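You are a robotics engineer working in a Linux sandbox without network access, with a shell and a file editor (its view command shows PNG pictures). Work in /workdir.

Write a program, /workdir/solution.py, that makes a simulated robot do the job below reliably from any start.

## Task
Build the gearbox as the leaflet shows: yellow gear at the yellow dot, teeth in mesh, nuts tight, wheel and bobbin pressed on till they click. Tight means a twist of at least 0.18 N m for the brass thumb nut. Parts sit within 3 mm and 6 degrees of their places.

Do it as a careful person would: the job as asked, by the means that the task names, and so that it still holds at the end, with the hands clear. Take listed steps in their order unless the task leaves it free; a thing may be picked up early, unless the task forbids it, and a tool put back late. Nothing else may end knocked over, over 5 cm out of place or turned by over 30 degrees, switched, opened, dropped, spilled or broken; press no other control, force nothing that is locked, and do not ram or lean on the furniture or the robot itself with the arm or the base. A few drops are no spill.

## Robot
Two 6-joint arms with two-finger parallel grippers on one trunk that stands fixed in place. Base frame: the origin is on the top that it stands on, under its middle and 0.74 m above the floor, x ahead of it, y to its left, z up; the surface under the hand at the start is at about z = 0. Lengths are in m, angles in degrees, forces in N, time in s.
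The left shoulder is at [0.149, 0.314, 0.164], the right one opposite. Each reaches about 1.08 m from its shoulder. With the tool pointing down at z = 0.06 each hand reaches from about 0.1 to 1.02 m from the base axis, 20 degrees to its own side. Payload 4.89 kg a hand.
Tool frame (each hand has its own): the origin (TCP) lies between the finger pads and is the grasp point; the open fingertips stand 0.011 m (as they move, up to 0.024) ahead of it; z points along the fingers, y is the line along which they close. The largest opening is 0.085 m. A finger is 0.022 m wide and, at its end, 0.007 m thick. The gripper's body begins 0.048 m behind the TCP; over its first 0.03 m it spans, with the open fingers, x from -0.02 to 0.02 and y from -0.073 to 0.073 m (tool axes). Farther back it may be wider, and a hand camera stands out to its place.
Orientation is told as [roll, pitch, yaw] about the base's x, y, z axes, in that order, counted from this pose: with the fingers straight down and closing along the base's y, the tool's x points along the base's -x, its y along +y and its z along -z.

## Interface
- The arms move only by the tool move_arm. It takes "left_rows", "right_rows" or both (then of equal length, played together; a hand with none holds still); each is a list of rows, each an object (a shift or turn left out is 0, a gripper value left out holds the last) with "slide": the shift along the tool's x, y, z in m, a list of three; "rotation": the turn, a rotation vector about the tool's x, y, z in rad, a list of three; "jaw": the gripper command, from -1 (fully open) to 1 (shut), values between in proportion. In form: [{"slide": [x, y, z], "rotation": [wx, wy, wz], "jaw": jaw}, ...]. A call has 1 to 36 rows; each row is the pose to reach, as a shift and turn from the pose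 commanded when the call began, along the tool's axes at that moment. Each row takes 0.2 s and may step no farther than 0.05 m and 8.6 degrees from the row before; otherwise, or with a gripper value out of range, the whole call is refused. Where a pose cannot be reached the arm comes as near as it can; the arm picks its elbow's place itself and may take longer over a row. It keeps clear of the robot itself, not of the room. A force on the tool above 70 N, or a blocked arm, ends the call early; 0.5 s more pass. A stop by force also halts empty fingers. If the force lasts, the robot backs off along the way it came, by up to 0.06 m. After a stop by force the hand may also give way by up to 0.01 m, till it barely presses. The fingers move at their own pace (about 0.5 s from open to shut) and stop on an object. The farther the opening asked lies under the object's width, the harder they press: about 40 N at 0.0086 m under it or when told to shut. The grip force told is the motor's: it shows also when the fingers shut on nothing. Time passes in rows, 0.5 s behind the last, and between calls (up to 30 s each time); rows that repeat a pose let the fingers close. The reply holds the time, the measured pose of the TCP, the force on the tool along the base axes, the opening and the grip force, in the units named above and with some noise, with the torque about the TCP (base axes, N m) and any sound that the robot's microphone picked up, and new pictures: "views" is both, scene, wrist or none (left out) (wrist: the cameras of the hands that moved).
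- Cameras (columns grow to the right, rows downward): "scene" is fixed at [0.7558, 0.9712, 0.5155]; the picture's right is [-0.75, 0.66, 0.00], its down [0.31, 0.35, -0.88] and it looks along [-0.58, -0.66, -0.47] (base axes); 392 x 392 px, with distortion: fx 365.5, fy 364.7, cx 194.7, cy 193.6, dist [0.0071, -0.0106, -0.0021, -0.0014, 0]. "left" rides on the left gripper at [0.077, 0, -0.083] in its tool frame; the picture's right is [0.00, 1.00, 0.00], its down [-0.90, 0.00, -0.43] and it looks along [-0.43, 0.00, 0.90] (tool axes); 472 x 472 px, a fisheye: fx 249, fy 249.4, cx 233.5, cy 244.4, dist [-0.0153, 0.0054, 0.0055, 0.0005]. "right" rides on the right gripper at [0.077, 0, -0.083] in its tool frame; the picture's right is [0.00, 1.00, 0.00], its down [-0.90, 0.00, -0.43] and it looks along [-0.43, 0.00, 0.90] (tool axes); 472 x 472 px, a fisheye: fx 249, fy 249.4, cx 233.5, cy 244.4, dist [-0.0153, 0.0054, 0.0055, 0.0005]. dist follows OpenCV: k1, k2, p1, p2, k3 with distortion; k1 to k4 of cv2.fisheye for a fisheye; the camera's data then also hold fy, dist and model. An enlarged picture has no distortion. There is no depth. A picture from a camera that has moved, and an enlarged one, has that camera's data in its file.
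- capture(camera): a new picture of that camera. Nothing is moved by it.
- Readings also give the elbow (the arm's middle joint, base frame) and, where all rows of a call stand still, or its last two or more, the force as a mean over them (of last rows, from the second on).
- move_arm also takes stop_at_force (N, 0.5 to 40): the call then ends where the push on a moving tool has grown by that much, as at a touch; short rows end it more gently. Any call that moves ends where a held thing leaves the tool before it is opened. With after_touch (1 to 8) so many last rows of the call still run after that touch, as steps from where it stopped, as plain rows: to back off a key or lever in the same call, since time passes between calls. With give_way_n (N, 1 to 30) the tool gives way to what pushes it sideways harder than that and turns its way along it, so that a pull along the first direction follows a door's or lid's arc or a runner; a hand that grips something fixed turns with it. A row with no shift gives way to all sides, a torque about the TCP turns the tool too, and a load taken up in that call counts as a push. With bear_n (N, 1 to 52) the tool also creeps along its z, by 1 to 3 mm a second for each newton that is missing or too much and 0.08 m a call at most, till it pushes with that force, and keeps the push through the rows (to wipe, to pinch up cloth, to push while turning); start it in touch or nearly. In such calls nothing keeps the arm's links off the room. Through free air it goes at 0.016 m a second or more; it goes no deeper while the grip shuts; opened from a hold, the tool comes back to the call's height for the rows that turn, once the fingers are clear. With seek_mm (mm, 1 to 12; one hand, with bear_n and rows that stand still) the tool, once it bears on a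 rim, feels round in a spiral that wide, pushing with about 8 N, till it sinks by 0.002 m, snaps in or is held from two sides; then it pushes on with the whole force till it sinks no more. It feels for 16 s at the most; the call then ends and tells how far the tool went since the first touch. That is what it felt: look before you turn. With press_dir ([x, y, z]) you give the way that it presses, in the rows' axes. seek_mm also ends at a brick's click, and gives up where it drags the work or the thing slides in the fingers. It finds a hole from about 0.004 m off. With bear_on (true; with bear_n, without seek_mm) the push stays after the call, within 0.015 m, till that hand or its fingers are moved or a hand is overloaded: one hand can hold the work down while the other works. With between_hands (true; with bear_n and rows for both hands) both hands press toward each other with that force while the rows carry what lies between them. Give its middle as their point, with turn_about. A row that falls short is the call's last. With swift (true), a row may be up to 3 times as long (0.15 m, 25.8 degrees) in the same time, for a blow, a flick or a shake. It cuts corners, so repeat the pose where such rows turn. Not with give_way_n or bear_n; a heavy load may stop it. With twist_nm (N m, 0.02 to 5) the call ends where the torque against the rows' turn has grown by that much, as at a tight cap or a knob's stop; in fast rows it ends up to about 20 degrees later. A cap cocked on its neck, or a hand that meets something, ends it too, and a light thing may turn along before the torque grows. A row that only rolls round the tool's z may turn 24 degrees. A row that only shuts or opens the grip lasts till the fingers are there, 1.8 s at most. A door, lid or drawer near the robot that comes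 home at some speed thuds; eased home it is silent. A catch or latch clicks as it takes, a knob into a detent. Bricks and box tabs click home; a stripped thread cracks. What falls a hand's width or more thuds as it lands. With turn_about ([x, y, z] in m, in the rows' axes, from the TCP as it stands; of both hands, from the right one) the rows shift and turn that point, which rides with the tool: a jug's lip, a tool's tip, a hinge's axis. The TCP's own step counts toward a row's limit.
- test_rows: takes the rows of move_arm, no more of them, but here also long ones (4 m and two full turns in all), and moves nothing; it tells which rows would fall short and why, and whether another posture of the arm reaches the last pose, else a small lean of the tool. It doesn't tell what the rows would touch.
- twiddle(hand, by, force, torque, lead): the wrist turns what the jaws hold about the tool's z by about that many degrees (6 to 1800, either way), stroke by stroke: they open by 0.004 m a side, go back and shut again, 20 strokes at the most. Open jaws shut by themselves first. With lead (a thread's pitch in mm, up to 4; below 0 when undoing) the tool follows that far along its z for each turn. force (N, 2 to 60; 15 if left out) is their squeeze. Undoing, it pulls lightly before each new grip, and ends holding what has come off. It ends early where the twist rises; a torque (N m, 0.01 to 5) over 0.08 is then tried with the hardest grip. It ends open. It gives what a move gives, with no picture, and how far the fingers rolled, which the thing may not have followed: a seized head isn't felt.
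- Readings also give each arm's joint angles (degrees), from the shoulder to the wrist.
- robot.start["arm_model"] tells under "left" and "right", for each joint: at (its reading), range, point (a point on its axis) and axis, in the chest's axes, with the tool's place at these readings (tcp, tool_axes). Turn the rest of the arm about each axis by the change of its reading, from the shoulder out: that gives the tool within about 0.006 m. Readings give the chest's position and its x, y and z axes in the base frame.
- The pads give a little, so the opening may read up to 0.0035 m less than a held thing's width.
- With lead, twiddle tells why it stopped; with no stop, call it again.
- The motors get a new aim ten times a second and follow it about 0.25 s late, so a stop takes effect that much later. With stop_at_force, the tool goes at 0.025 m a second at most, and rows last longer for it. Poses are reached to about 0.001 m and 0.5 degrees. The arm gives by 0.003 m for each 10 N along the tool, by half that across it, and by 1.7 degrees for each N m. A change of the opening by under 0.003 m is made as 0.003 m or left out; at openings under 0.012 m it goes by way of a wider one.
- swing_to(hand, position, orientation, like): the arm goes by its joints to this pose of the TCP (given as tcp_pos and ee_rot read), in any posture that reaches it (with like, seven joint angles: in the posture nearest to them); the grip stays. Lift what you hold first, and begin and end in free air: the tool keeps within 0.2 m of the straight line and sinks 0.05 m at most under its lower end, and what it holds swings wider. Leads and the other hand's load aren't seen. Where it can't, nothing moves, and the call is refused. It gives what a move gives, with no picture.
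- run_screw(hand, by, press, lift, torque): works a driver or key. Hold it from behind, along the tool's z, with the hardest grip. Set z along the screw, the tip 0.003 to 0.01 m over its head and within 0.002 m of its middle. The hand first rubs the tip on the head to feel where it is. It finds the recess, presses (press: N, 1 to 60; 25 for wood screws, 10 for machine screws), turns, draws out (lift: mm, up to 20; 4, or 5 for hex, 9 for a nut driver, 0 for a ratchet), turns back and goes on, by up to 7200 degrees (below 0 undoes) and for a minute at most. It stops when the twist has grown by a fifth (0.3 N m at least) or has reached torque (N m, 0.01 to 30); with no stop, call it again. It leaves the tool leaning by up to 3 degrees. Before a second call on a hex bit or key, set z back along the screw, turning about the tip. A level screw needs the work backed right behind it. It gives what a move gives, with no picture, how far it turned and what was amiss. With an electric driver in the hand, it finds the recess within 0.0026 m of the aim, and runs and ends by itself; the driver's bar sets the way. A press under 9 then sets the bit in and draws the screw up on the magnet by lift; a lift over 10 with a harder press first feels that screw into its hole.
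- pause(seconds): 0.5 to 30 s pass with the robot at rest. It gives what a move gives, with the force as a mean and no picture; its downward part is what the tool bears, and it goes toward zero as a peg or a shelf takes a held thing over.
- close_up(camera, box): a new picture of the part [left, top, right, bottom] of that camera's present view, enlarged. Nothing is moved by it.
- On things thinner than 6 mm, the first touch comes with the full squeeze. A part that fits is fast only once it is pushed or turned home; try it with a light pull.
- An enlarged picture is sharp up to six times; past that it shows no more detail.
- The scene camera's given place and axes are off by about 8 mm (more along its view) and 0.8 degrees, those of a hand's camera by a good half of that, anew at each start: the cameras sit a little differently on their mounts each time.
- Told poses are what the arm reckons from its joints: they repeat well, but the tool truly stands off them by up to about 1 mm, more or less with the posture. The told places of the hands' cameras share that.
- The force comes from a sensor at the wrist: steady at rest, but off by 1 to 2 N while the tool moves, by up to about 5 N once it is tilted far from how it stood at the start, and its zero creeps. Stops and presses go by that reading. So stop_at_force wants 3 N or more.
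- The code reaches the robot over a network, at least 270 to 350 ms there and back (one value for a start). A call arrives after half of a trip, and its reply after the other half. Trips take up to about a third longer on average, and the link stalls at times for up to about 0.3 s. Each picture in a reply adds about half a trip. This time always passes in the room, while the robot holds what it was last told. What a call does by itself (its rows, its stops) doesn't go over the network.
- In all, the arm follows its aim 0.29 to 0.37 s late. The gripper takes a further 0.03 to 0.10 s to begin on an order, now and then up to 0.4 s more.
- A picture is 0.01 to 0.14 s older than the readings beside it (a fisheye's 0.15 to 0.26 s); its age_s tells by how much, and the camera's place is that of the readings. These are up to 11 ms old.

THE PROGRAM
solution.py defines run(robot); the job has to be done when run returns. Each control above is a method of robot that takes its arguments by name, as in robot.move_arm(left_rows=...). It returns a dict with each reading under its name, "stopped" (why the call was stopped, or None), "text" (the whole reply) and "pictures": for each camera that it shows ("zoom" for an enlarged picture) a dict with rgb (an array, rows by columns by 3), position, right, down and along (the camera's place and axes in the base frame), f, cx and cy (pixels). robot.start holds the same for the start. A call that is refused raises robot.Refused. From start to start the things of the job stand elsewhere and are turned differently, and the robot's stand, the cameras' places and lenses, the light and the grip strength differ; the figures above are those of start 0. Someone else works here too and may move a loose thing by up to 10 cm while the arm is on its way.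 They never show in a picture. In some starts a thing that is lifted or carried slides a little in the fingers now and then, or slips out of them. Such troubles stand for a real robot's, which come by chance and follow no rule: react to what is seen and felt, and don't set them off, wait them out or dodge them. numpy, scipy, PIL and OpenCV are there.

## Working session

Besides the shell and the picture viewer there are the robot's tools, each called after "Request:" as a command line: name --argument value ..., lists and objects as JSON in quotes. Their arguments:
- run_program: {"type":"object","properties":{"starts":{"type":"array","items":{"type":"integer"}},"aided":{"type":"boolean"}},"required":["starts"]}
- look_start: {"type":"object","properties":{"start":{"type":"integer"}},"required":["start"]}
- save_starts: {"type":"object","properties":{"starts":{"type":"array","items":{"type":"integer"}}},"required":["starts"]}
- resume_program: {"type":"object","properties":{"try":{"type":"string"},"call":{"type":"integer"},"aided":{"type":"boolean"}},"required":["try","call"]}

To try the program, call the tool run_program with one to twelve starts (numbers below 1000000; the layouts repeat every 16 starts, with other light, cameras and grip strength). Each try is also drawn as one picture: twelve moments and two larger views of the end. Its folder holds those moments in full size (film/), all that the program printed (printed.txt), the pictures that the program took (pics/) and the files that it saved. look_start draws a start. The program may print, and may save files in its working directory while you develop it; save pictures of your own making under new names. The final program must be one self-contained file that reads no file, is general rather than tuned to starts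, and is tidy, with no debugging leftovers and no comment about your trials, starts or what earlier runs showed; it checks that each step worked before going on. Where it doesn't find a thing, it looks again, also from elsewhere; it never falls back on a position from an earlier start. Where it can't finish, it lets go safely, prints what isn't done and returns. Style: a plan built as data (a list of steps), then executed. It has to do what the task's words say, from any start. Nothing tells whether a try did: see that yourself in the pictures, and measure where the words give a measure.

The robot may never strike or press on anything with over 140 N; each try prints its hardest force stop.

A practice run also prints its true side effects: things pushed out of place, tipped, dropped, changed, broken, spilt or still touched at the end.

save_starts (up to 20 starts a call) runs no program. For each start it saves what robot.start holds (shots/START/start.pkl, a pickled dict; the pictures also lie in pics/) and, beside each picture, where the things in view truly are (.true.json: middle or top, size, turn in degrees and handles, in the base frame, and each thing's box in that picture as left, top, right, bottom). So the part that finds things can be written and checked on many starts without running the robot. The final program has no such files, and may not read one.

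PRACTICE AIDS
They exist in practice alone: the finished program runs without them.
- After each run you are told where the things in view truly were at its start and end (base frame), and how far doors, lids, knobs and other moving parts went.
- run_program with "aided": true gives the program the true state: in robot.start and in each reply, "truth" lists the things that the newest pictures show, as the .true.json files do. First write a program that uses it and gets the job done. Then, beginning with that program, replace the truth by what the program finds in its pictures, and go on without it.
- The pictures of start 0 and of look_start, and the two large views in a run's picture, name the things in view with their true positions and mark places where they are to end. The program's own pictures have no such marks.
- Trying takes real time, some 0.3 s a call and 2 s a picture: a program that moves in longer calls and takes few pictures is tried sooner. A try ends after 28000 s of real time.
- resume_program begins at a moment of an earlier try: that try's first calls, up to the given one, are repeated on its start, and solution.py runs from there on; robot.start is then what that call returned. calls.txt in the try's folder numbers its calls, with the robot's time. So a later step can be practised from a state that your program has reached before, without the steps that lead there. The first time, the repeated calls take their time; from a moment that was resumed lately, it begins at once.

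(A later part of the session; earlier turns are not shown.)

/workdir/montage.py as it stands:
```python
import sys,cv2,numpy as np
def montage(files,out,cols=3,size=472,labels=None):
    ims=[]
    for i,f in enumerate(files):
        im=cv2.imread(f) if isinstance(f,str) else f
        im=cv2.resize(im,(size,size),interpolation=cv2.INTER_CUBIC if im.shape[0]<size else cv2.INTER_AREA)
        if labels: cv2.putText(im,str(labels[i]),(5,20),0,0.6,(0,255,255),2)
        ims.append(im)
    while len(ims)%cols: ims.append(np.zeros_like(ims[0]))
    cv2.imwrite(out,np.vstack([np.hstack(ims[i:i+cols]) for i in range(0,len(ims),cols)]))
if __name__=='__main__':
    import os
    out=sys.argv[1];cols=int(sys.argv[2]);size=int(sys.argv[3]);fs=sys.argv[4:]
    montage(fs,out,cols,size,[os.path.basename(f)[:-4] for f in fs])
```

```bash
cd /workdir && cat src/d_arm.py
```

```text
# ------------------------------------------------------------------------------- room and arms

TRUNK = [Thing(Shape([block(90, 50, 0, 110, (-22, 0))]), pose()),
         Thing(Shape([drum(35, 0, 850)]), pose((-10, 0, 100), turn('y', -12.7)))]
COLUMN = Shape([drum(76, -164, 66)])


class Room:
    """What is known of the things round the robot."""

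    def __init__(self):
        self.fixed = list(TRUNK)
        self.board = None
        self.base = None
        self.loose = []
        self.fitted = {}

    def things(self):
        things = self.fixed + self.loose
        if self.board is not None:
            things += [Thing(BOARD, self.board), Thing(LEAFLET, self.board @ LEAFLET_ON_BOARD)]
        if self.base is not None:
            things += [Thing(BASE, self.base)] + self.fitted_things()
        return things

    def fitted_things(self):
        return [Thing(step.part, self.base @ place) for step, place in self.fitted.items()]

    def forget(self, thing):
        self.loose = [other for other in self.loose if other is not thing]

    def ground(self, points):
        """The height of the top on which a thing at each of these places would lie."""
        heights = np.full(points.shape[:-1], self.board[2, 3])
        for shape, frame in [Thing(BOARD, self.board), Thing(BASE, self.base)] + self.fitted_things():
            local = carry(inverse(frame), points)
            for prism in (prism for prism in shape.prisms if prism.radius > 15):
                local[..., 2] = prism.box[:, 2].mean()
                heights = np.maximum(heights, np.where(prism.distance(local) < 0, frame[2, 3] + prism.high, -np.inf))
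        return heights

    def clearance(self, centres, radii):
        """For each row of balls, how far it stays from the table and from the things on it."""
        free = centres[..., 2] - (0 if self.board is None else self.board[2, 3])
        for shape, frame in self.things():
            free = np.minimum(free, shape.distance(carry(inverse(frame), centres)))
        return (free - radii).min(-1)


class Arm:
    """One arm with its hand and camera."""

    WRIST, WRIST_LINK, SIDEWAYS, UPPER_ARM, FOREARM = 242, 100, 134, 425, 392
    ROW_SHIFT, ROW_TURN = 42, 7.5

    def __init__(self, robot, side, room):
        self.robot, self.side, self.room = robot, side, room
        self.reading = dict(robot.start)
        self.foot = 1000 * np.add(robot.start['chest position'], robot.start['arm_model'][side]['point'][0])
        self.outward = np.sign(self.foot[1])
        self.camera = Camera(robot.start['pictures'][side], self.tool)
        self.first_view = View(robot.start['pictures'][side], self.camera, self.tool, self.gap)
        self.aim = self.tool
        self.load = None
        self.shunned = []
        room.fixed.append(Thing(COLUMN, pose(self.foot)))

    # Readings

    @property
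    def tool(self):
        return pose(1000 * np.array(self.reading[self.side + '_tcp_pos']),
                    turn('xyz', self.reading[self.side + '_ee_rot']) @ FINGERS_DOWN)

    @property
    def gap(self):
        return 1000 * self.reading[self.side + '_finger_gap']

    @property
    def held(self):
        """The part in the hand, where it is in the room."""
        return Thing(self.load.shape, self.tool @ self.load.pose)

    def call(self, control, **arguments):
        try:
            reply = getattr(self.robot, control)(**arguments)
        except self.robot.Refused as refusal:
            raise Trouble(f'{control} was refused: {refusal}')
        self.reading.update(reply)
        return reply

    # What the arm can do

    def swing(self, tools):
        """The heading of the plane in which the arm folds, and how far out in it the wrist lies."""
        wrist = backed(tools, self.WRIST)[..., :3, 3] - self.foot
        out = np.sqrt(np.maximum(length(wrist[..., :2]) ** 2 - self.SIDEWAYS ** 2, 0))
        return wrap(heading(wrist) + self.outward * np.degrees(np.arctan2(self.SIDEWAYS, out))), out

    def posture(self, tools):
        """For each pose: whether the joints allow it, the roll of the wrist, and points on the links."""
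        swing, out = self.swing(tools)
        ahead, aside = compass(swing), -self.outward * compass(swing + 90)
        link = unit(self.outward * np.cross(aside, tools[:, :3, 2]))
        wrist = backed(tools, self.WRIST)[:, :3, 3]
        knuckle = wrist - self.WRIST_LINK * link
        far, high = dot(knuckle - self.foot, ahead), knuckle[:, 2] - self.foot[2]
        span = np.hypot(far, high)
        rise = np.arctan2(high, far) + np.arccos(np.clip(
            (span ** 2 + self.UPPER_ARM ** 2 - self.FOREARM ** 2) / (2 * self.UPPER_ARM * span), -1, 1))
        elbow = self.foot + self.UPPER_ARM * (np.cos(rise)[:, None] * ahead + np.sin(rise)[:, None] * UP)
        roll = np.degrees(np.arctan2(-dot(tools[:, :3, 1], link), -dot(tools[:, :3, 0], link)))
        allowed = ((out > 50) & (span > 175) & (span < 795) & (np.degrees(rise) < 140)
                   & (np.abs(swing) < 165) & (np.abs(roll) < 168))
        forearm = knuckle - 127 * aside
        links = np.stack([wrist, knuckle, (knuckle + forearm) / 2, forearm, 0.75 * forearm + 0.25 * elbow], 1)
        bones = [(self.foot * [1, 1, 0], self.foot, 65), (self.foot, self.foot + 138 * aside[:, None], 60),
                 (self.foot + 138 * aside[:, None], (elbow + 138 * aside)[:, None], 55)]
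        hand = hand_balls(60)
        balls = np.concatenate([carry_each(tools, hand[:, :3]), links], 1)
        radii = np.r_[hand[:, 3], 50, 45, 45, 45, 40]
        for start, end, radius in bones:
            allowed &= (off_line(balls, start, end) - radii - radius).min(1) > 30
        return allowed, roll, links

    def clearance(self, tools, gap=None, laden=True):
        """How far hand, load and wrist stay from everything at each pose; below 0 where it is out of reach."""
        balls = hand_balls(self.gap if gap is None else gap)
        if laden and self.load:
            outline = self.load.shape.points[::1 + len(self.load.shape.points) // 60]
            balls = np.vstack([balls, np.c_[carry(self.load.pose, outline), np.zeros(len(outline))]])
        allowed, _, links = self.posture(tools)
        centres = np.concatenate([carry_each(tools[allowed], balls[:, :3]), links[allowed]], 1)
        free = np.full(len(tools), -100.0)
        free[allowed] = self.room.clearance(centres, np.r_[balls[:, 3], [60] * links.shape[1]])
        return free

    def effort(self, tools):
        """What it costs to go to each pose: the way there, and much more if the like has failed before."""
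        rolls = self.posture(np.concatenate([self.tool[None], tools]))[1]
        cost = apart(tools, self.tool)[0] / 5 + np.abs(rolls[1:] - rolls[0]) + tilt_of(tools @ spun(180, 'x'))
        for failed in self.shunned:
            distance, angle = apart(tools, failed)
            cost += 1000 * ((distance < 25) & (angle < 35))
        return cost

    # Routes

    def polar(self, tool):
        """A pose in the terms in which the arm moves best: swing, reach, height, lean and roll."""
        swing, out = self.swing(tool)
        rotation = turn('z', -swing) @ tool[:3, :3] @ FINGERS_DOWN
        lean = lean_of(rotation[:, 2])
        return np.array([swing, out, tool[2, 3], *lean.as_rotvec()[:2], heading(lean.inv().apply(rotation[:, 0]))])

    def from_polar(self, rows):
        swing, out, height, lean_x, lean_y, roll = rows.T
        lean = pose(rotation=Rotation.from_rotvec(np.c_[lean_x, lean_y, 0 * roll]).as_matrix())
        tools = spun(swing) @ lean @ facings(roll)
        wrist = self.foot + out[:, None] * compass(swing) - self.outward * self.SIDEWAYS * compass(swing + 90)
        tools[:, :3, 3] = wrist + self.WRIST * tools[:, :3, 2]
        tools[:, 2, 3] = height
        return tools

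    def in_rows(self, path):
        """Thins a finely drawn path out to the poses of rows."""
        distance, angle = apart(path[1:], path[:-1])
        cost = np.cumsum(np.maximum(distance / self.ROW_SHIFT, angle / self.ROW_TURN))
        marks = np.linspace(0, cost[-1], int(np.ceil(cost[-1] - 0.01)) + 1)[1:]
        return path[1:][np.minimum(np.searchsorted(cost, marks), len(cost) - 1)]

    def route(self, goal):
        """A free way to the goal, up, across and down; None if there is none."""
        start, end = self.polar(self.aim), self.polar(goal)
        margin = np.clip(self.clearance(np.array([self.tool, goal])).min() - 1, -50, 10)
        hang = tip_reach(self.gap)
        if self.load:
            hang = max(hang, carry(self.load.pose, self.load.shape.vertices)[:, 2].max())
        for height in hang + np.array([85, 110, 140, 190, 250, 320]):
            corners = np.array([start, start, end, end])
            corners[1:3, 2] = np.maximum(corners[1:3, 2], height)
            up, across, down = (self.from_polar(np.linspace(a, b, 961)) for a, b in zip(corners, corners[1:]))
            if (self.clearance(across[::16]).min() > 14 and self.clearance(np.r_[up[::120], down[::120]]).min() > margin
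                    and np.abs(np.diff(self.posture(across[::16])[1])).max() < 90):
                return np.concatenate([self.in_rows(leg) for leg in (up, across, down)])
        return None

    # Moves

    def play(self, poses, gap=None, **options):
        """Takes the tool through these poses, a row each, and gives the last reply."""
        for first in range(0, len(poses), 20):
            steps = inverse(self.aim) @ poses[first:first + 20]
            rows = [{'slide': list(step[:3, 3] / 1000), 'rotation': list(Rotation.from_matrix(step[:3, :3]).as_rotvec())}
                    for step in steps]
            if gap is not None:
                rows[0]['jaw'] = float(np.clip(1 - gap / 42.5, -1, 1))
            reply = self.call('move_arm', **{self.side + '_rows': rows}, **options)
            self.aim = self.aim @ steps[-1]
            if reply['stopped'] or 'bear_n' in options or apart(self.aim, self.tool)[0] > 4:
                self.aim = self.tool
                break
        return reply

    def line(self, goal, pace):
        """The poses on the straight way to the goal, `pace` mm apart."""
        distance, angle = apart(self.aim, goal)
        count = int(max(distance / pace, angle / self.ROW_TURN)) + 1
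        return np.array([part_way(self.aim, goal, (k + 1) / count) for k in range(count)])

    def arrive(self, poses, gap=None):
        """Plays the poses, lets the tool settle and makes sure that it got there."""
        stopped = self.play(np.concatenate([poses, poses[-1:]]), gap)['stopped']
        distance, angle = apart(self.tool, poses[-1])
        if stopped or distance > 4 or angle > 3:
            self.shunned.append(poses[-1])
            raise Trouble(f'a move did not arrive ({stopped or "it fell short"})')
        # The tool scatters round the commanded pose, so its readings on average tell where that is.
        self.aim = part_way(self.aim, self.tool, 0.3)

    def move(self, goal, pace=25):
        self.arrive(self.line(goal, pace))

    def travel(self, goals, costs, gap=None):
        """Goes to the cheapest of the goals to which there is a free way, and tells which that was."""
        for index in np.argsort(costs)[:25]:
            route = self.route(goals[index]) if np.isfinite(costs[index]) else None
            if route is not None:
                self.arrive(np.concatenate([route, goals[index][None]]), gap)
                return index
        raise Trouble('there is no free way to where the hand is needed')

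    def feel(self, goal, force, pace=4):
        """Goes straight toward the goal till the tool meets this force; tells whether it did."""
        return bool(self.play(self.line(goal, pace), stop_at_force=force)['stopped'])

    def set_gap(self, gap):
        self.play(self.aim[None], gap)

    def park(self):
        goals = pose(self.foot * [1, 1, 0] + (340, self.outward * 130, 350)) @ facings(np.arange(-90, 91, 30))
        self.travel(goals, self.effort(goals))

    # Pictures

    def look_from(self, point, distance, yaw=None, pitch=0, unlike=()):
        """Aims the camera at a point: if it can, with this yaw and pitch and not as the views `unlike` did."""
        goals = pose(point) @ facings(np.arange(0, 360, 15) + (yaw or 0), (-20, 0, 12, 25, 40))
        goals = goals @ pose(-carry(self.camera.mount, distance * UP))
        eyes = (goals @ self.camera.mount)[:, :3, 3]
        costs = self.effort(goals)
        if yaw is not None:
            costs += 10 * apart(goals, facings(yaw, pitch)[0])[1]
        for view in unlike:
            costs += 30 * np.maximum(36 - between(eyes - point, view.eye - point), 0)
        self.travel(goals, np.where(self.clearance(goals) > 15, costs, np.inf))

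    def wide_view(self):
        picture = self.call('capture', camera=self.side)['pictures'][self.side]
        return View(picture, self.camera, self.tool, self.gap)

    def close_view(self, point, radius):
        """An enlarged picture of what lies within this radius of a point."""
        frame = self.tool @ self.camera.mount
        side = len(self.first_view.rgb) - 1
        half = int(np.clip(self.first_view.focal[0] * np.arctan2(radius, length(point - frame[:3, 3])), 40, 190))
        u, v = (int(value) for value in np.clip(self.first_view.project(point, frame), half, side - half))
        reply = self.call('close_up', camera=self.side, box=[u - half, v - half, u + half, v + half])
        return View(reply['pictures']['zoom'], self.camera, self.tool, self.gap)
```

```bash
cd /workdir && cat src/e_find.py src/f_grip.py
```

```text
# ------------------------------------------------------------------------------- finding parts

def find_base(view, guess):
    """The base's pose in one picture, near the guess and either way round."""
    guesses = combined(guess, spun([0, 180]), spun(np.arange(-4.5, 4.6, 1.5)))
    rough = search_poses([view], BASE, guesses, level_shifts(24, 1.5), 3)[0]
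    return fit_pose([view], BASE, rough.pose, (5, 5, 5, 0, 0, 2), reaches=(3, 2, 1.2, 0.8))


class Overview:
    """Wide pictures of the board and the table round it, redrawn as seen from straight above."""

    CELL = 2.0

    def __init__(self, views, room):
        self.points = carry(room.board, grid(np.arange(-520, 520, self.CELL), np.arange(-420, 260, self.CELL)))
        ground = room.ground(self.points)
        self.points[..., 2] = ground + 8
        self.weights = [view.sees(self.points.reshape(-1, 3), room.things()).reshape(ground.shape)
                        * unit(view.eye - self.points)[..., 2] ** 8 for view in views]
        table = np.vstack([view.colours(self.points)[(weight > 0.2) & (ground < BOARD_TOP / 2)]
                           for view, weight in zip(views, self.weights)])
        grey = np.median(unit(table + 1), 0)
        views[0].camera.gains *= grey.mean() / grey
        self.maps = [view.colours(self.points) for view in views]
        self.steps = cv2.morphologyEx(ground.astype(np.float32), cv2.MORPH_GRADIENT, np.ones((5, 5))) > 1

    def marks(self, rgb, colour):
        """How much each cell of one map stands out as a part of this colour."""
        like = likeness(rgb, colour)
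        if colour not in ('white', 'steel', 'black'):
            return like
        shade = np.clip(rgb[..., 2], 0, 255).astype(np.uint8)
        contrast = np.log((shade + 12.0) / (cv2.medianBlur(shade, 31) + 12.0))
        if colour == 'black':
            return like * ramp(-contrast, 0.3, 0.6)
        return like * ramp(np.abs(contrast), 0.06, 0.3) * np.where(self.steps, 0.3, 1)

    def places(self, colour, count):
        """The likeliest places for a part of this colour, the best first."""
        def blurred(image):
            return cv2.GaussianBlur(image.astype(np.float32), (0, 0), 6 / self.CELL)

        salience = (sum(blurred(self.marks(rgb, colour) * weight) for rgb, weight in zip(self.maps, self.weights))
                    / (sum(blurred(weight) for weight in self.weights) + 0.1))
        places = []
        while len(places) < count and salience.max() > 0.08:
            labels = cv2.connectedComponents((salience > 0.5 * salience.max()).astype(np.uint8))[1]
            patch = labels == labels.flat[salience.argmax()]
            places.append(np.average(self.points[patch], 0, salience[patch]))
            salience[cv2.dilate(patch.astype(np.uint8), np.ones((11, 11))) > 0] = 0
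        return places


def spins_of(part, pace):
    """The turns about its axis that make a part look different, `pace` mm apart at its rim."""
    return spun(np.linspace(0, part.period, 1 + int(np.radians(part.period) * part.extent / pace), endpoint=False))


def standing_ways(part):
    """The ways in which a part may stand on an end."""
    return combined(spun([0] if part.even or part is BAR else [0, 180], 'y'), spins_of(part, 2.5))


def lying_ways(part):
    """The ways in which a part may lean or lie."""
    if part is BAR:
        return combined(spins_of(part, 5), np.r_[spun([-6, 6], 'y'), spun([-20, 20], 'x')])
    tilts = np.arange(15, 91 if part.even else 136, 15)
    leans = [combined(spun(np.arange(0, 360, 30 if tilt < 30 else 15)), spun(tilt, 'y')) for tilt in tilts]
    return combined(np.concatenate(leans), spins_of(part, 5))


def resting(part, turns, place):
    """The poses of a part so turned, with its middle over `place` and its lowest point at that height."""
    frames = pose(place) @ turns @ pose(-part.middle)
    return raised(frames, place[..., 2] + 0.4 - carry_each(frames, part.vertices)[..., 2].min(1))


def colour_share(views, part, frame):
    """How much of the part at this pose has the part's colour in the pictures."""
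    inner = np.vstack([0.7 * prism.vertices + 0.3 * prism.box.mean(0) for prism in part.prisms])
    return float(np.mean([likeness(view.colours(carry(frame, inner)[None]), part.colour) for view in views]))


def recognise(views, part, turns, place, room):
    """The best pose of a part that lies near a place, turned in about one of these ways."""
    others = room.things()
    heights = np.arange(-min(15, place[2] + 2), 15.1, 2.5)
    shifts = (level_shifts(12, 2)[:, None] + np.outer(heights, UP)).reshape(-1, 3)
    slack = (3, 3, 3, 8, 8, 4 if part.period else 0)
    best = Fit(None, 0.0)
    for rough in search_poses(views, part, resting(part, turns, place), shifts, 2.2, others)[:8]:
        fit = fit_pose(views, part, rough.pose, slack, others, rough.pose @ pose(part.middle), (3, 2, 1.4, 1, 0.7))
        sunk = part is not AXLE and room.clearance(carry(fit.pose, part.vertices), 0) < -3
        support = fit.support * ramp(colour_share(views, part, fit.pose), 0.05, 0.3)
        if support > best.support and not sunk:
            best = Fit(fit.pose, support)
    return best


def levelled(views, part, fit, room):
    """The pose of a part as standing exactly on an end, if the pictures bear that out; else as it was fitted."""
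    flipped = pose(part.height * UP, turn('x', 180)) if tilt_of(fit.pose) > 90 else np.eye(4)
    frame = fit.pose @ flipped
    level = min(room.board[2, 3] + np.array(LEVELS), key=lambda z: abs(z - frame[2, 3]))
    if tilt_of(frame) < 12 and abs(level - frame[2, 3]) < 2.5:
        upright = pose([*carry(frame, part.middle)[:2], level], turn('z', heading(frame[:3, 0])))
        level_fit = fit_pose(views, part, upright @ flipped, (1, 1, 0, 0, 0, 2 if part.period else 0), room.things())
        if level_fit.support > 0.85 * fit.support:
            frame = level_fit.pose @ flipped
    return frame if part.even else frame @ flipped

# --------------------------------------------------------------------------------------- grips
# A grip is a pose of the tool in the part's frame.

def opening_for(part):
    return part.width + 13


def grip_yaws(part):
    return np.arange(0, 360, min(part.period or 15, 180))


def straight_grips(thing):
    """The grips along a part's axis from above, with which it is fitted, and their costs."""
    part = thing.shape
    grips = pose((part.tips + tip_reach(part.width)) * UP) @ facings(grip_yaws(part))
    # Fingers that close level do not have to lift or press the part to centre it.
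    return grips, 300 * np.abs((thing.pose @ grips)[:, 2, 1])


def ways_down(part, loads):
    """For each pose of a part in the tool's frame and each pitch of the tool: what it costs to
    put the part down so, and how far above the table it has to be let go."""
    tools = facings(0, PITCHES)
    hand = hand_balls(part.width)
    hand_low = (carry_each(tools, hand[:, :3])[..., 2] - hand[:, 3]).min(1)
    frames = combined(tools, loads)
    part_low = (frames[:, 2, :3] @ part.vertices.T).min(1) + frames[:, 2, 3]
    fall = np.maximum(part_low.reshape(len(tools), -1) - hand_low[:, None] + 1.2, 0).T
    lean = tilt_of(frames).reshape(len(tools), -1).T
    if part.even:
        lean = np.minimum(lean, 180 - lean)
    cost = np.select([lean < part.rights + 3, (np.abs(lean - 90) < 4) & (part is NUT)], [lean, 200], np.inf)
    return np.where(fall < 6, cost + 12 * fall + np.abs(PITCHES) / 4, np.inf), fall


def slanted_grips(thing):
    """The grips at any slant to a part's axis, by which it can be stood up elsewhere, and their costs."""
    part, frame = thing
    _, low, high = part.band
    yaws = grip_yaws(part)
    if 6 < tilt_of(frame) < 174:
        yaws = heading(np.cross(UP, frame[:3, 2]) @ frame[:3, :3]) + np.array([90, -90])
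    tip = tip_reach(part.width)
    slants = facings(yaws, np.arange(-180, 180, 5))
    slants = slants[tilt_of(frame @ slants) > 115]
    offsets = pose([(x, 0, depth - tip) for x in (-6, -3, 0, 3, 6) for depth in (0, 1.5, 3, 5, 7, 10)])
    heights = np.linspace(low, high, 3 if high - low < 20 else 5)[1:-1]
    grips = combined(pose(np.outer(heights, UP)), slants, offsets)
    x, _, z = np.moveaxis(carry_each(inverse(grips), np.outer(np.arange(low + 0.25, high, 0.5), UP)), -1, 0)
    hold = ((np.abs(x) < PAD_HALF_WIDTH - 0.5) & (z < tip - 0.5) & (z > tip - PAD_LENGTH)).sum(1) / 2
    hand = hand_balls(part.width)
    lowest = (carry_each(frame @ grips, hand[:, :3])[..., 2] - hand[:, 3]).min(1)
    useful = (hold > 3.5) & (lowest > carry(frame, part.vertices)[:, 2].min())
    grips, hold = grips[useful], hold[useful]
    after = 2 * (180 - tilt_of(grips)) if part is AXLE else ways_down(part, inverse(grips))[0].min(1)
    return grips, after + 900 / hold
```

```bash
cd /workdir && cat src/g_job.py; cat dev/debug.py dev/x3.py dev/lib.py build.sh
```

```text
# ------------------------------------------------------------------------------------- the job

class Job:
    HOVER = 8

    def __init__(self, robot):
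        self.room = Room()
        self.arms = [Arm(robot, side, self.room) for side in ('left', 'right')]

    # Finding things

    def find_kit(self):
        views = [arm.first_view for arm in self.arms]
        board = find_board(views)
        for place, arm in itertools.product([(450, 350, 0), (600, 250, 0), (350, 600, 0)], self.arms):
            if board.support > 0.42:
                break
            arm.look_from(np.multiply(place, [1, arm.outward, 1]), 500)
            views.append(arm.wide_view())
            board = find_board(views)
        if board.support < 0.35:
            raise Trouble('the kit board was not found')
        self.room.board = board.pose
        self.room.base = board.pose @ pose((*BASE_ON_BOARD, PLATE_TOP))
        self.arm, idle = sorted(self.arms, key=lambda arm: length(arm.foot - self.room.base[:3, 3]))
        idle.park()

    def measure_base(self):
        """Looks at the base from all round, which gives both its pose and that of the camera on its mount."""
        guess, views, fits = self.room.base, [], []
        for x, yaw, pitch, distance in ((-70, 0, 0, 200), (70, 0, 0, 200), (0, 0, 25, 300), (0, 90, 0, 250),
                                        (70, 180, 0, 200), (-70, 180, 0, 200), (0, 180, 25, 220)):
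            self.arm.look_from(carry(guess, (x, 0, 0)), distance, heading(guess[:3, 0]) + yaw, pitch)
            view = self.arm.close_view(carry(guess, (x / 2, 0, 0)), 150)
            fit = find_base(view, guess)
            if fit.support > 0.3:
                views.append(view)
                fits.append(fit)
        alike = [[k for k, other in enumerate(fits) if apart(other.pose, fit.pose)[1] < 5] for fit in fits]
        chosen = max(alike, key=len, default=[])
        base = calibrate([views[k] for k in chosen], [fits[k].pose for k in chosen]) if len(chosen) >= 3 else None
        if not base or base.support < 0.3:
            raise Trouble('the base could not be measured')
        self.room.base = base.pose
        end_for_end = 180 * (apart(base.pose, guess)[1] > 90)
        self.room.board = base.pose @ spun(end_for_end) @ pose(-np.array([*BASE_ON_BOARD, PLATE_TOP]))

    def inspect(self, place, parts):
        """Looks closely at a place from two sides, and notes which of these parts lies there, if any, and how."""
        place = np.array([*place[:2], self.room.ground(place)])
        radius = max(part.extent for part in parts) + 20
        middle = place + min(max(part.height for part in parts) / 2, 20) * UP
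        views = []
        for _ in range(2):
            self.arm.look_from(middle, max(190, 1.8 * radius), unlike=views)
            views.append(self.arm.close_view(middle, radius))
        best, found = Fit(None, 0.3), None
        for ways in (standing_ways, lying_ways):
            for part in parts:
                fit = recognise(views, part, ways(part), place, self.room)
                if fit.support > best.support:
                    best, found = fit, Thing(part, levelled(views, part, fit, self.room))
            if best.support > 0.5 and abs(found.pose[2, 2]) > 0.9999:
                break
        if found:
            self.room.loose.append(found)

    def missing(self, part):
        """How many parts of a kind are still needed and not known to lie anywhere."""
        needed = sum(step.part is part and step not in self.room.fitted for step in PLAN)
        return needed - sum(thing.shape is part for thing in self.room.loose)

    def overview(self, y, yaw):
        views = []
        for x in (-330, -165, 0, 165, 330):
            self.arm.look_from(carry(self.room.board, (x, y, 0)), 300, heading(self.room.board[:3, 0]) + yaw, 25)
            views.append(self.arm.wide_view())
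        return Overview(views, self.room)

    def take_stock(self, y, yaw):
        """Looks over the table from along the line y of the board, then closely at what may be missing parts."""
        overview = self.overview(y, yaw)
        for colour in dict.fromkeys(step.part.colour for step in PLAN):
            parts = list(dict.fromkeys(step.part for step in PLAN if step.part.colour == colour))
            places = overview.places(colour, sum(map(self.missing, parts)) + 3)
            if AXLE in parts:
                places = [carry(self.room.board, (RACK_ON_BOARD[0] + x, RACK_ON_BOARD[1], 0)) for x in (45, 0, -45)] + places
            for place in places:
                wanted = [part for part in parts if self.missing(part) > 0]
                if wanted and all(length((middle_of(thing) - place)[:2]) > 14 for thing in self.room.loose):
                    self.inspect(place, wanted)

    # Handling parts

    def choose_grips(self, thing):
        """The grips of a thing that the hand can take, with their costs and the poses from which they begin."""
        arm, part = self.arm, thing.shape
        for kind in (straight_grips, slanted_grips):
            grips, costs = kind(thing)
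            tools = thing.pose @ grips
            costs = np.where(arm.posture(tools)[0], costs + arm.effort(tools) / 4, np.inf)
            order = np.argsort(costs)[:min(np.isfinite(costs).sum(), 1500)]
            grips, costs, tools = grips[order], costs[order], tools[order]
            depth = tip_reach(part.width) - carry_each(inverse(grips), part.vertices)[..., 2].min(1)
            hovers = tools @ pose(np.outer(-depth - 18, UP))
            free = np.min([arm.clearance(tools, part.width + 5), arm.clearance(tools, opening_for(part)),
                           arm.clearance((tools + hovers) / 2, opening_for(part)),
                           arm.clearance(hovers, opening_for(part)) - 4], 0)
            costs = np.where(free > 0.8, costs + 30 / np.maximum(free, 0.8) + arm.effort(hovers) / 4, np.inf)
            if costs.min(initial=np.inf) < (250 if kind is straight_grips else np.inf):
                return grips, costs, hovers
        raise Trouble(f'the {part.name} lies where the hand cannot take it')

    def pick(self, thing):
        arm, part = self.arm, thing.shape
        grips, costs, hovers = self.choose_grips(thing)
        choice = arm.travel(hovers, costs, opening_for(part))
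        self.room.forget(thing)
        view = arm.close_view(middle_of(thing), part.extent + 12)
        fit = fit_pose([view], part, thing.pose, (1, 1, 0, 0, 0, 0), self.room.things(), pose(middle_of(thing)))
        if fit.support < 0.25:
            raise Trouble(f'the {part.name} is no longer where it was seen')
        goal = fit.pose @ grips[choice]
        arm.feel(goal, 6)
        if apart(arm.tool, goal)[0] > 2.5:
            arm.shunned.append(hovers[choice])
            arm.move(hovers[choice])
            raise Trouble(f'the fingers met something on their way to the {part.name}')
        arm.set_gap(0)
        if not -4.5 < arm.gap - part.width < 2.5:
            raise Trouble(f'the fingers did not close on the {part.name}')
        arm.load = Thing(part, inverse(arm.tool) @ fit.pose)
        arm.move(raised(arm.aim, 25), 8)

    def spare_places(self, part):
        """Bare spots on the table beside the board, where a part can be taken with the straight grip."""
        spots = carry(self.room.board, grid(np.arange(-400, 401, 40), np.arange(-200, 41, 40)).reshape(-1, 3))
        spots = spots[self.room.clearance(spots[:, None] + 200 * UP, 0) > 100]
        probes = (spots[:, None] + 8 * UP + np.r_[[0 * UP], (part.extent + 30) * compass(np.arange(0, 360, 20))])
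        spots = spots[self.room.clearance(probes, 0) > 7]
        grips = straight_grips(Thing(part, pose()))[0]
        reached = self.arm.clearance(combined(pose(spots), grips), opening_for(part), laden=False) > 0.8
        return spots[reached.reshape(len(spots), -1).mean(1) > 0.4]

    def set_down(self):
        """Puts the held part on a bare spot, as near to upright as the grip allows, and looks how it lies."""
        arm, part = self.arm, self.arm.load.shape
        costs, falls = (column[0] for column in ways_down(part, arm.load.pose[None]))
        ways = [way for way in np.argsort(costs)[:4] if np.isfinite(costs[way])]
        spots = self.spare_places(part)
        if not ways or not len(spots):
            raise Trouble(f'the {part.name} cannot be put down')
        choices = list(itertools.product(range(len(spots)), range(0, 360, 30), ways))
        spot, yaw, way = np.array(choices).T
        turns = facings(np.arange(0, 360, 30), PITCHES).reshape(12, -1, 4, 4)[yaw // 30, way] @ arm.load.pose
        turns[:, :3, 3] = 0
        goals = resting(part, turns, spots[spot] + np.outer(falls[way], UP)) @ inverse(arm.load.pose)
        hovers = raised(goals, 25)
        free = np.minimum(arm.clearance(goals, opening_for(part), laden=False), arm.clearance(hovers) - 14)
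        away = length(spots - self.room.base[:3, 3])[spot]
        choice = arm.travel(hovers, np.where(free > 0.3, 4 * costs[way] + arm.effort(hovers) + away / 2, np.inf))
        self.measure_load(arm.close_view(middle_of(arm.held), part.extent + 15))
        lowest = carry(arm.held.pose, part.vertices)[:, 2].min() - 0.4
        fall = falls[way[choice]]
        arm.feel(raised(arm.aim, spots[0, 2] - lowest + (fall or -2)), 4)
        place = middle_of(arm.held)
        arm.load = None
        arm.set_gap(opening_for(part))
        arm.move(raised(backed(arm.aim, part.height), 12), 12)
        self.inspect(place, [part])

    def fetch(self, part):
        """Ends with a part of this kind in the hand, in a grip with which it can be fitted."""
        for _ in range(5):
            stock = [thing for thing in self.room.loose if thing.shape is part]
            if not stock:
                raise Trouble(f'no {part.name} is to be seen')
            self.pick(min(stock, key=lambda thing: length(middle_of(thing) - self.arm.tool[:3, 3])))
            if part is AXLE or tilt_of(self.arm.load.pose) > 177:
                return
            self.set_down()
        raise Trouble(f'the {part.name} would not stand up')

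    def measure_load(self, view):
        """Finds how the part sits in the fingers."""
        arm, part = self.arm, self.arm.load.shape
        slack = (1.5, 1, 0.3, 0.4, 1, 2 if part.period else 0)
        others = self.room.things()
        rough = search_poses([view], part, [arm.held.pose], level_shifts(3, 0.5), 1, others)[0].pose
        about = pose(carry(rough, (part.tips + 4) * UP), arm.tool[:3, :3])
        fit = fit_pose([view], part, rough, slack, others, about, (1.2, 0.8, 0.6))
        arm.load = Thing(part, inverse(arm.tool) @ fit.pose)

    def place_of(self, step, height, spin):
        return self.room.base @ pose((step.x, 0, height)) @ spun(spin)

    def bring(self, step):
        """Takes the held part over its place and lines it up there."""
        arm = self.arm
        across = heading((inverse(self.room.base) @ arm.tool)[:3, 1]) - heading((inverse(self.room.base) @ arm.held.pose)[:3, 0])
        spins = np.zeros(1) if step.part is BAR else np.arange(0, 360, 15) - across
        tools = self.place_of(step, step.mouth + self.HOVER, spins) @ inverse(arm.load.pose)
        seated = raised(tools, step.seat - step.mouth - self.HOVER)
        costs = arm.effort(tools) + 400 * np.abs(tools[:, :3, 1] @ self.room.base[:3, 0])
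        free = np.minimum(arm.clearance(seated, opening_for(step.part), laden=False), arm.clearance(tools))
        spin = spins[arm.travel(tools, np.where(free > 0.5, costs, np.inf))]
        self.measure_load(arm.close_view(middle_of(arm.held), step.part.extent + 15))
        arm.move(self.place_of(step, step.mouth + 3, spin) @ inverse(arm.load.pose))

    def height_over_seat(self, step):
        return (inverse(self.room.base) @ self.arm.held.pose)[2, 3] - step.seat

    def release(self, step):
        arm = self.arm
        place = inverse(self.room.base) @ arm.held.pose
        self.room.fitted[step] = pose((step.x, 0, step.seat), turn('z', heading(place[:3, 0])))
        arm.load = None
        arm.set_gap(opening_for(step.part))
        arm.move(raised(arm.tool, 75 - step.seat - step.part.tips), 15)

# ===== development only =====
import pickle, time, traceback
np.set_printoptions(suppress=True, linewidth=200, precision=2)
LOG = []; CALLS = [0]
_call = Arm.call
def _logged(self, control, **a):
    r = _call(self, control, **a); CALLS[0] += 1
    if r.get('pictures'):
        for k, p in r['pictures'].items():
            LOG.append(dict(n=CALLS[0], pic=p, tool=self.tool, gap=self.gap, mount=self.camera.mount, side=self.side, load=self.load and (self.load.shape.name, self.load.pose), tag=TAG[0], truth=r.get('truth')))
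    return r
Arm.call = _logged
TAG = ['']
def save(job):
    pickle.dump(dict(log=LOG, gains=job.arm.camera.gains, base=job.room.base, board=job.room.board, mount=job.arm.camera.mount, side=job.arm.side,
                     loose=[(t.shape.name, t.pose) for t in job.room.loose]), open('log.pkl', 'wb'))
def six(T): return np.r_[T[:3, 3], Rotation.from_matrix(T[:3, :3]).as_rotvec(degrees=True)]
def force(job): return np.array(job.arm.reading[job.arm.side + '_force']) @ job.room.base[:3, :3]
def state(job, step, what=''):
    a = job.arm; T = inverse(job.room.base) @ a.held.pose
    print(f'  [{CALLS[0]}] {what} foot {T[:3,3]-[step.x,0,0]} tilt {T[:2,2]*57.3} F {force(job)} gap {a.gap:.1f} stop {(a.reading["stopped"] or "")[:60]}')
_inspect = Job.inspect
def _insp(self, place, parts):
    n = len(self.room.loose); t = time.process_time(); TAG[0] = ('inspect', place, [p.name for p in parts]); _inspect(self, place, parts)
    print(f'  [{CALLS[0]}] inspect', np.round(place), [p.name for p in parts], '->', [(x.shape.name, middle_of(x), round(float(tilt_of(x.pose)), 1)) for x in self.room.loose[n:]], SUP[-4:], round(time.process_time() - t, 1)); SUP.clear()
Job.inspect = _insp
SUP = []; _rec = recognise
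def recognise(*a):
    f = _rec(*a); SUP.append(round(float(f.support), 2)); return f
_ov = Job.overview
def _over(self, *a):
    TAG[0] = 'overview'; return _ov(self, *a)
Job.overview = _over
_pick = Job.pick
def _pk(self, thing):
    TAG[0] = 'pick'; _pick(self, thing); L = self.arm.load.pose
    print(f'  [{CALLS[0]}] picked {thing.shape.name} slant {180 - tilt_of(L):.0f} tool tilt {180 - tilt_of(self.arm.tool):.0f} middle {carry(L, thing.shape.middle)} gap {self.arm.gap:.1f}')
Job.pick = _pk
_ml = Job.measure_load
def _m(self, view):
    b = self.arm.load.pose; r = _ml(self, view); L = self.arm.load.pose
    print(f'  [{CALLS[0]}] in hand: shift {L[:3, 3] - b[:3, 3]} axis {(L[:3, 2] - b[:3, 2]) * 57.3}'); return r
Job.measure_load = _m
def run(robot):
    job = Job(robot); t0 = time.time()
    try:
        job.find_kit(); job.measure_base(); arm = job.arm; room = job.room
        print('base', six(room.base), 'mount', six(arm.camera.mount), time.time() - t0)
        job.take_stock(20, 90)
        for step in PLAN:
            TAG[0] = step.label; print(step.label)
            job.fetch(step.part)
            job.bring(step); state(job, step, 'hover')
            for k in range(6):
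                arm.feel(raised(arm.aim, -job.height_over_seat(step) - 8), 10); state(job, step, 'felt')
                h = job.height_over_seat(step)
                if h < 2 or step.way != 'slide_on': break
                if step.part in (RED, YELLOW) and h < 15:
                    arm.move(raised(arm.aim, 2)); c = pose(arm.held.pose[:3, 3]); arm.move(c @ spun(step.part.period / 3) @ inverse(c) @ arm.aim)
                else:
                    r = arm.play(np.array([arm.aim] * 3), bear_n=10, seek_mm=4); print(r['text'][:400]); state(job, step, 'sought')
            else: break
            if step.way == 'screw_on':
                for k in range(4):
                    r = arm.call('twiddle', hand=arm.side, by=1080, force=15, torque=0.25, lead=1.0); arm.aim = arm.tool; print(r['text'][:r['text'].find('left_tcp')][:600], [k for k in r if 'left' not in k and 'right' not in k]); state(job, step, 'twiddled')
                    v = arm.close_view(middle_of(arm.held), 35)
                    if r['stopped']: break
            if step.way == 'press_on':
                for f in (20, 30, 40):
                    r = arm.play(arm.line(raised(arm.aim, -25), 2), stop_at_force=f); print(r['text'][:r['text'].find('left_tcp')][:400], [k for k in r if 'left' not in k and 'right' not in k]); state(job, step, 'pressed')
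                    v = arm.close_view(middle_of(arm.held), 40)
                    if 'click' in r['text']: break
            job.release(step)
        for yaw in (0, 90, 180):
            arm.look_from(room.base[:3, 3] + 40 * UP, 230, heading(room.base[:3, 0]) + yaw, -20); arm.close_view(room.base[:3, 3] + 40 * UP, 130)
    except Exception: traceback.print_exc(file=__import__('sys').stdout)
    save(job)
import sys,time,pickle,json,glob
exec(''.join(open(f).read() for f in sorted(glob.glob('/workdir/src/*.py'))))
from montage import montage
np.set_printoptions(suppress=True,linewidth=200,precision=2)
PARTS={s.part.name:s.part for s in PLAN}
def six(T): return np.r_[T[:3, 3], Rotation.from_matrix(T[:3, :3]).as_rotvec(degrees=True)]
def load(run):
    d=pickle.load(open(glob.glob(f'/workdir/runs/{int(run):03d}_*/log.pkl')[0],'rb'));cam=Camera(d['log'][0]['pic'],d['log'][0]['tool']);cam.mount=d['mount']
    if 'gains' in d: cam.gains=d['gains']
    for e in d['log']: e['view']=View(e['pic'],cam,e['tool'],e['gap'])
    d['cam']=cam;return d
def bgr(view): return np.ascontiguousarray(view.rgb[:,:,::-1].astype('u1'))
def draw(view,shape,T,others=(),im=None,col=(255,0,255)):
    im=bgr(view) if im is None else im
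    P,uv,n=view.edges(shape,T,others)
    for (u,v),(a,b) in zip(uv,n): cv2.line(im,(int((u-b*1.2)*16),int((v+a*1.2)*16)),(int((u+b*1.2)*16),int((v-a*1.2)*16)),col,1,cv2.LINE_AA,4)
    return im
#!/bin/bash
# build.sh            -> the final program;  build.sh x1 -> with dev/debug.py and dev/x1.py
cd /workdir
if [ -z "$1" ]; then cat src/*.py > solution.py; else cat src/*.py dev/debug.py dev/$1.py > solution.py; fi
python3 -m py_compile solution.py && wc -l solution.py
```

View /workdir/start0/pics/000_scene.png

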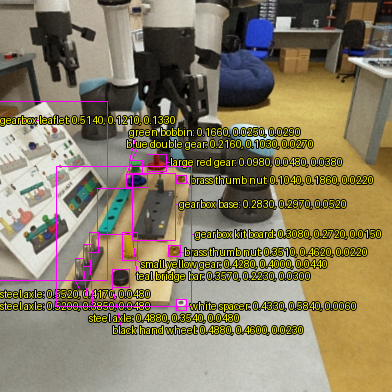

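```bash
cd /workdir && cat dev/t8.py dev/t9.py dev/fake.py lay.py montage.py; ls runs runs/011_start8 shots/8; cat shots/8/pics/*scene*.true.json | head -c 2500
```

```text
exec(open('dev/fake.py').read().split("if __name__")[0])
d=pickle.load(open('runs/009_start8/log.pkl','rb'));d2=pickle.load(open('runs/011_start8/log.pkl','rb'))
f=Fake(8);job=Job(f);job.arm=arm=job.arms[1];room=job.room;room.base=d2['base'];room.board=d2['board'];arm.camera.mount=d2['mount']
V=[View(e['pic'],arm.camera,e['tool'],e['gap']) for e in d['log'] if e['tag']=='overview']
t=time.time();o=Overview(V,room);print(time.time()-t,arm.camera.gains)
for c in dict.fromkeys(s.part.colour for s in PLAN):print(c,[tuple(np.round(p[:2]).astype(int).tolist()) for p in o.places(c,6)],round(time.time()-t,1))
for part,c,R in((SPACER,(289,-476,0),np.eye(3)),(NUT,(111,-214,14),np.eye(3)),(NUT,(398,-498,14),turn('x',180)),(SPACER,(400,-600,0),turn('x',90)),(NUT,(400,-600,0),turn('x',90)),(AXLE,(400,-600,0),turn('x',90)),(SPACER,(220,-430,0),np.eye(3)),(YELLOW,(400,-600,0),turn('x',100)),(RED,(400,-600,0),turn('x',122)),(BLUE,(400,-600,0),turn('x',180))):
    th=Thing(part,resting(part,pose(rotation=R)[None],np.array(c,float))[0]);room.loose=[th];t=time.time()
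    try:
        g,costs,h=job.choose_grips(th);i=costs.argmin();L=inverse(g[i]);cs,fl=ways_down(part,L[None]);w=cs[0].argmin()
        print(part.name,len(g),np.isfinite(costs).sum(),round(costs[i]),'slant',round(180-tilt_of(g[i])),'tool',round(180-tilt_of(h[i])),carry(L,part.middle),'down',PITCHES[w],cs[0,w].round(),fl[0,w].round(1),len(job.spare_places(part)),round(time.time()-t,1))
    except Trouble as e:print(e)
exec(open('dev/t8.py').read().split("t=time.time();o=")[0])
o=Overview(V,room)
bl=lambda i:cv2.GaussianBlur(i.astype('f4'),(0,0),3)
W=sum(o.weights)+1e-3
avg=sum(m*w[...,None] for m,w in zip(o.maps,o.weights))/W[...,None]
ims=[np.clip(avg,0,255)[::-1,:,::-1].astype('u1')]
for c in('white','black','yellow'):
    s=sum(bl(o.marks(r,c)*w) for r,w in zip(o.maps,o.weights))/(sum(bl(w) for w in o.weights)+.1)
    ims.append(cv2.cvtColor(np.clip(s*500,0,255).astype('u1')[::-1],cv2.COLOR_GRAY2BGR))
cv2.imwrite('pics/a.png',cv2.resize(np.vstack([np.hstack(ims[:2]),np.hstack(ims[2:])]),None,fx=1.5,fy=1.5))
# a kinematic stand-in for the robot, to catch plain errors offline
import pickle,sys
src=open('/workdir/solution.py').read();exec(src)
class Fake:
    class Refused(Exception):pass
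    def __init__(s,n):
        s.start=pickle.load(open(f'/workdir/shots/{n}/start.pkl','rb'));s.r=dict(s.start);s.r['pictures']={};s.rows=0
    def move_arm(s,**k):
        side='left' if 'left_rows' in k else 'right';rows=k[side+'_rows'];assert 1<=len(rows)<=36
        T0=pose(1000*np.array(s.r[side+'_tcp_pos']),turn('xyz',s.r[side+'_ee_rot'])@FINGERS_DOWN);P=T0
        for r in rows:
            T=T0@nudge(np.r_[np.array(r['slide'])*1000,np.degrees(r['rotation'])]);d,a=apart(P,T);assert d<50 and a<8.6,(d,a);P=T;s.rows+=1
            if 'jaw' in r:s.r[side+'_finger_gap']=.0425*(1-r['jaw'])
        s.r[side+'_tcp_pos']=list(T[:3,3]/1000);s.r[side+'_ee_rot']=list(Rotation.from_matrix(T[:3,:3]@FINGERS_DOWN).as_euler('xyz',degrees=True));s.r['stopped']=None
        return dict(s.r)
if __name__=='__main__':
  for n in (8,13):
    f=Fake(n);job=Job(f);t=time.time();job.find_kit();print(job.arm.side,f.rows,time.time()-t)
    g=job.room.base
    for yaw, pitch, distance in ((0, 0, 250), (0, 25, 330), (90, 12, 250), (180, 0, 250), (180, 25, 220)):
        job.arm.look_from(g[:3,3],distance,heading(g[:3,0])+yaw,pitch);print(carry(inverse(g),job.arm.tool[:3,3]),job.arm.polar(job.arm.tool),f.rows,round(time.time()-t,1))
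    for x in (-320, -160, 0, 160, 320):
        job.arm.look_from(carry(job.room.board, (x, -50, 0)), 290, heading(job.room.board[:3, 1]), 25);print(carry(inverse(g),job.arm.tool[:3,3]),job.arm.polar(job.arm.tool),f.rows,round(time.time()-t,1))
import json,glob,pickle,numpy as np,sys
from montage import montage
S=[int(a) for a in sys.argv[1:]]
for s in S:
    d=pickle.load(open(f'shots/{s}/start.pkl','rb'))
    T={}
    for c in ['scene','left','right']:
        for t in json.load(open(f'shots/{s}/pics/000_{c}.true.json'))['things']:
            T[(t['name'],tuple(t['centre']))]=t
    b=[t for t in T.values() if t['name']=='gearbox kit board']
    if not b:
        print('START',s,'no board'); 
        for t in T.values(): print('   ',t)
        continue
    b=b[0]
    a=np.radians(b['yaw']);R=np.array([[np.cos(a),np.sin(a)],[-np.sin(a),np.cos(a)]])
    print('START',s,'board',b['centre'],b['yaw'],'L',d['left_tcp_pos'],'R',d['right_tcp_pos'])
    for t in sorted(T.values(),key=lambda t:t['name']):
        if t is b or t['name'] in('steel axle','teal bridge bar','black hand wheel','green bobbin','small yellow gear','gearbox base'): continue
        p=R@(np.array(t['centre'][:2])-b['centre'][:2])
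        print('    %-20s'%t['name'],np.round(p*1000),t['foot_top_z'],(t['yaw']-b['yaw']+180)%360-180,t['tilt'])
import sys,cv2,numpy as np
def montage(files,out,cols=3,size=472,labels=None):
    ims=[]
    for i,f in enumerate(files):
        im=cv2.imread(f) if isinstance(f,str) else f
        im=cv2.resize(im,(size,size),interpolation=cv2.INTER_CUBIC if im.shape[0]<size else cv2.INTER_AREA)
        if labels: cv2.putText(im,str(labels[i]),(5,20),0,0.6,(0,255,255),2)
        ims.append(im)
    while len(ims)%cols: ims.append(np.zeros_like(ims[0]))
    cv2.imwrite(out,np.vstack([np.hstack(ims[i:i+cols]) for i in range(0,len(ims),cols)]))
if __name__=='__main__':
    import os
    out=sys.argv[1];cols=int(sys.argv[2]);size=int(sys.argv[3]);fs=sys.argv[4:]
    montage(fs,out,cols,size,[os.path.basename(f)[:-4] for f in fs])
runs:
002_start8
003_start13
004_start13
005_start13
006_start13
007_start13
008_start8
009_start8
010_start8
011_start8

runs/011_start8:
calls.txt
film
film.png
log.pkl
pics
printed.txt
solution.py

shots/8:
pics
start.pkl
{"time_s": 0.0, "things": [{"name": "steel axle", "centre": [0.148, -0.014, 0.048], "size": [0.01, 0.01, 0.06], "yaw": -45.0, "tilt": 0, "foot_top_z": [0.018, 0.078], "box": [88, 261, 95, 276]}, {"name": "steel axle", "centre": [0.18, -0.046, 0.048], "size": [0.01, 0.01, 0.06], "yaw": -45.0, "tilt": 0, "foot_top_z": [0.018, 0.078], "box": [104, 249, 111, 265]}, {"name": "steel axle", "centre": [0.212, -0.078, 0.048], "size": [0.01, 0.01, 0.06], "yaw": -45.0, "tilt": 0, "foot_top_z": [0.018, 0.078], "box": [119, 238, 126, 253]}, {"name": "small yellow gear", "centre": [0.166, -0.138, 0.044], "size": [0.035, 0.034, 0.059], "yaw": -45.0, "tilt": 0, "foot_top_z": [0.014, 0.073], "box": [141, 253, 155, 277]}, {"name": "blue double gear",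 "centre": [0.463, -0.35, 0.027], "size": [0.064, 0.064, 0.026], "yaw": -45.0, "tilt": 0, "foot_top_z": [0.014, 0.04]}, {"name": "white spacer", "centre": [0.289, -0.476, 0.006], "size": [0.018, 0.017, 0.012], "yaw": -92.0, "tilt": 0, "foot_top_z": [0.0, 0.012], "box": [282, 227, 290, 233]}, {"name": "white spacer", "centre": [0.091, -0.134, 0.02], "size": [0.018, 0.017, 0.012], "yaw": 96.0, "tilt": 0, "foot_top_z": [0.014, 0.026], "box": [141, 293, 149, 303]}, {"name": "large red gear", "centre": [0.468, -0.454, 0.038], "size": [0.064, 0.064, 0.047], "yaw": -45.0, "tilt": 0, "foot_top_z": [0.014, 0.061], "box": [259, 163, 282, 186]}, {"name": "teal bridge bar", "centre": [0.343, -0.209, 0.03], "size": [0.228, 0.032, 0.008], "yaw": -45.0, "tilt": 0, "foot_top_z": [0.026, 0.034], "box": [141, 184, 204, 239]}, {"name": "brass thumb nut", "centre": [0.111, -0.214, 0.022], "size": [0.026, 0.025, 0.016], "yaw": 131.0, "tilt": 0, "foot_top_z": [0.014, 0.03], "box": [175, 283, 186, 296]}, {"name": "brass thumb nut", "centre": [0.398, -0.498, 0.022], "size": [0.026, 0.025, 0.016], "yaw": 27.0, "tilt": 0, "foot_top_z": [0.014, 0.03], "box": [285, 189, 296, 199]}, {"name": "black hand wheel", "centre": [0.106, -0.078, 0.023], "size": [0.034, 0.034, 0.018], "yaw": -45.0, "tilt": 0, "foot_top_z": [0.014, 0.032], "box": [112, 284, 127, 300]}, {"name": "green bobbin", "centre": [0.541, -0.399, 0.029], "size": [0.038, 0.038, 0.03], "yaw": -45.0, "tilt": 0, "foot_top_z": [0.014, 0.044]}, {"name": "gearbox leaflet", "centre": [0.431, -0.064, 0.133], "size": [0.42, 0.193, 0.265], "yaw": -46.0, "tilt": 0, "foot_top_z": [0.0, 0.265], "box": [23, 68, 204, 257]}]}
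```

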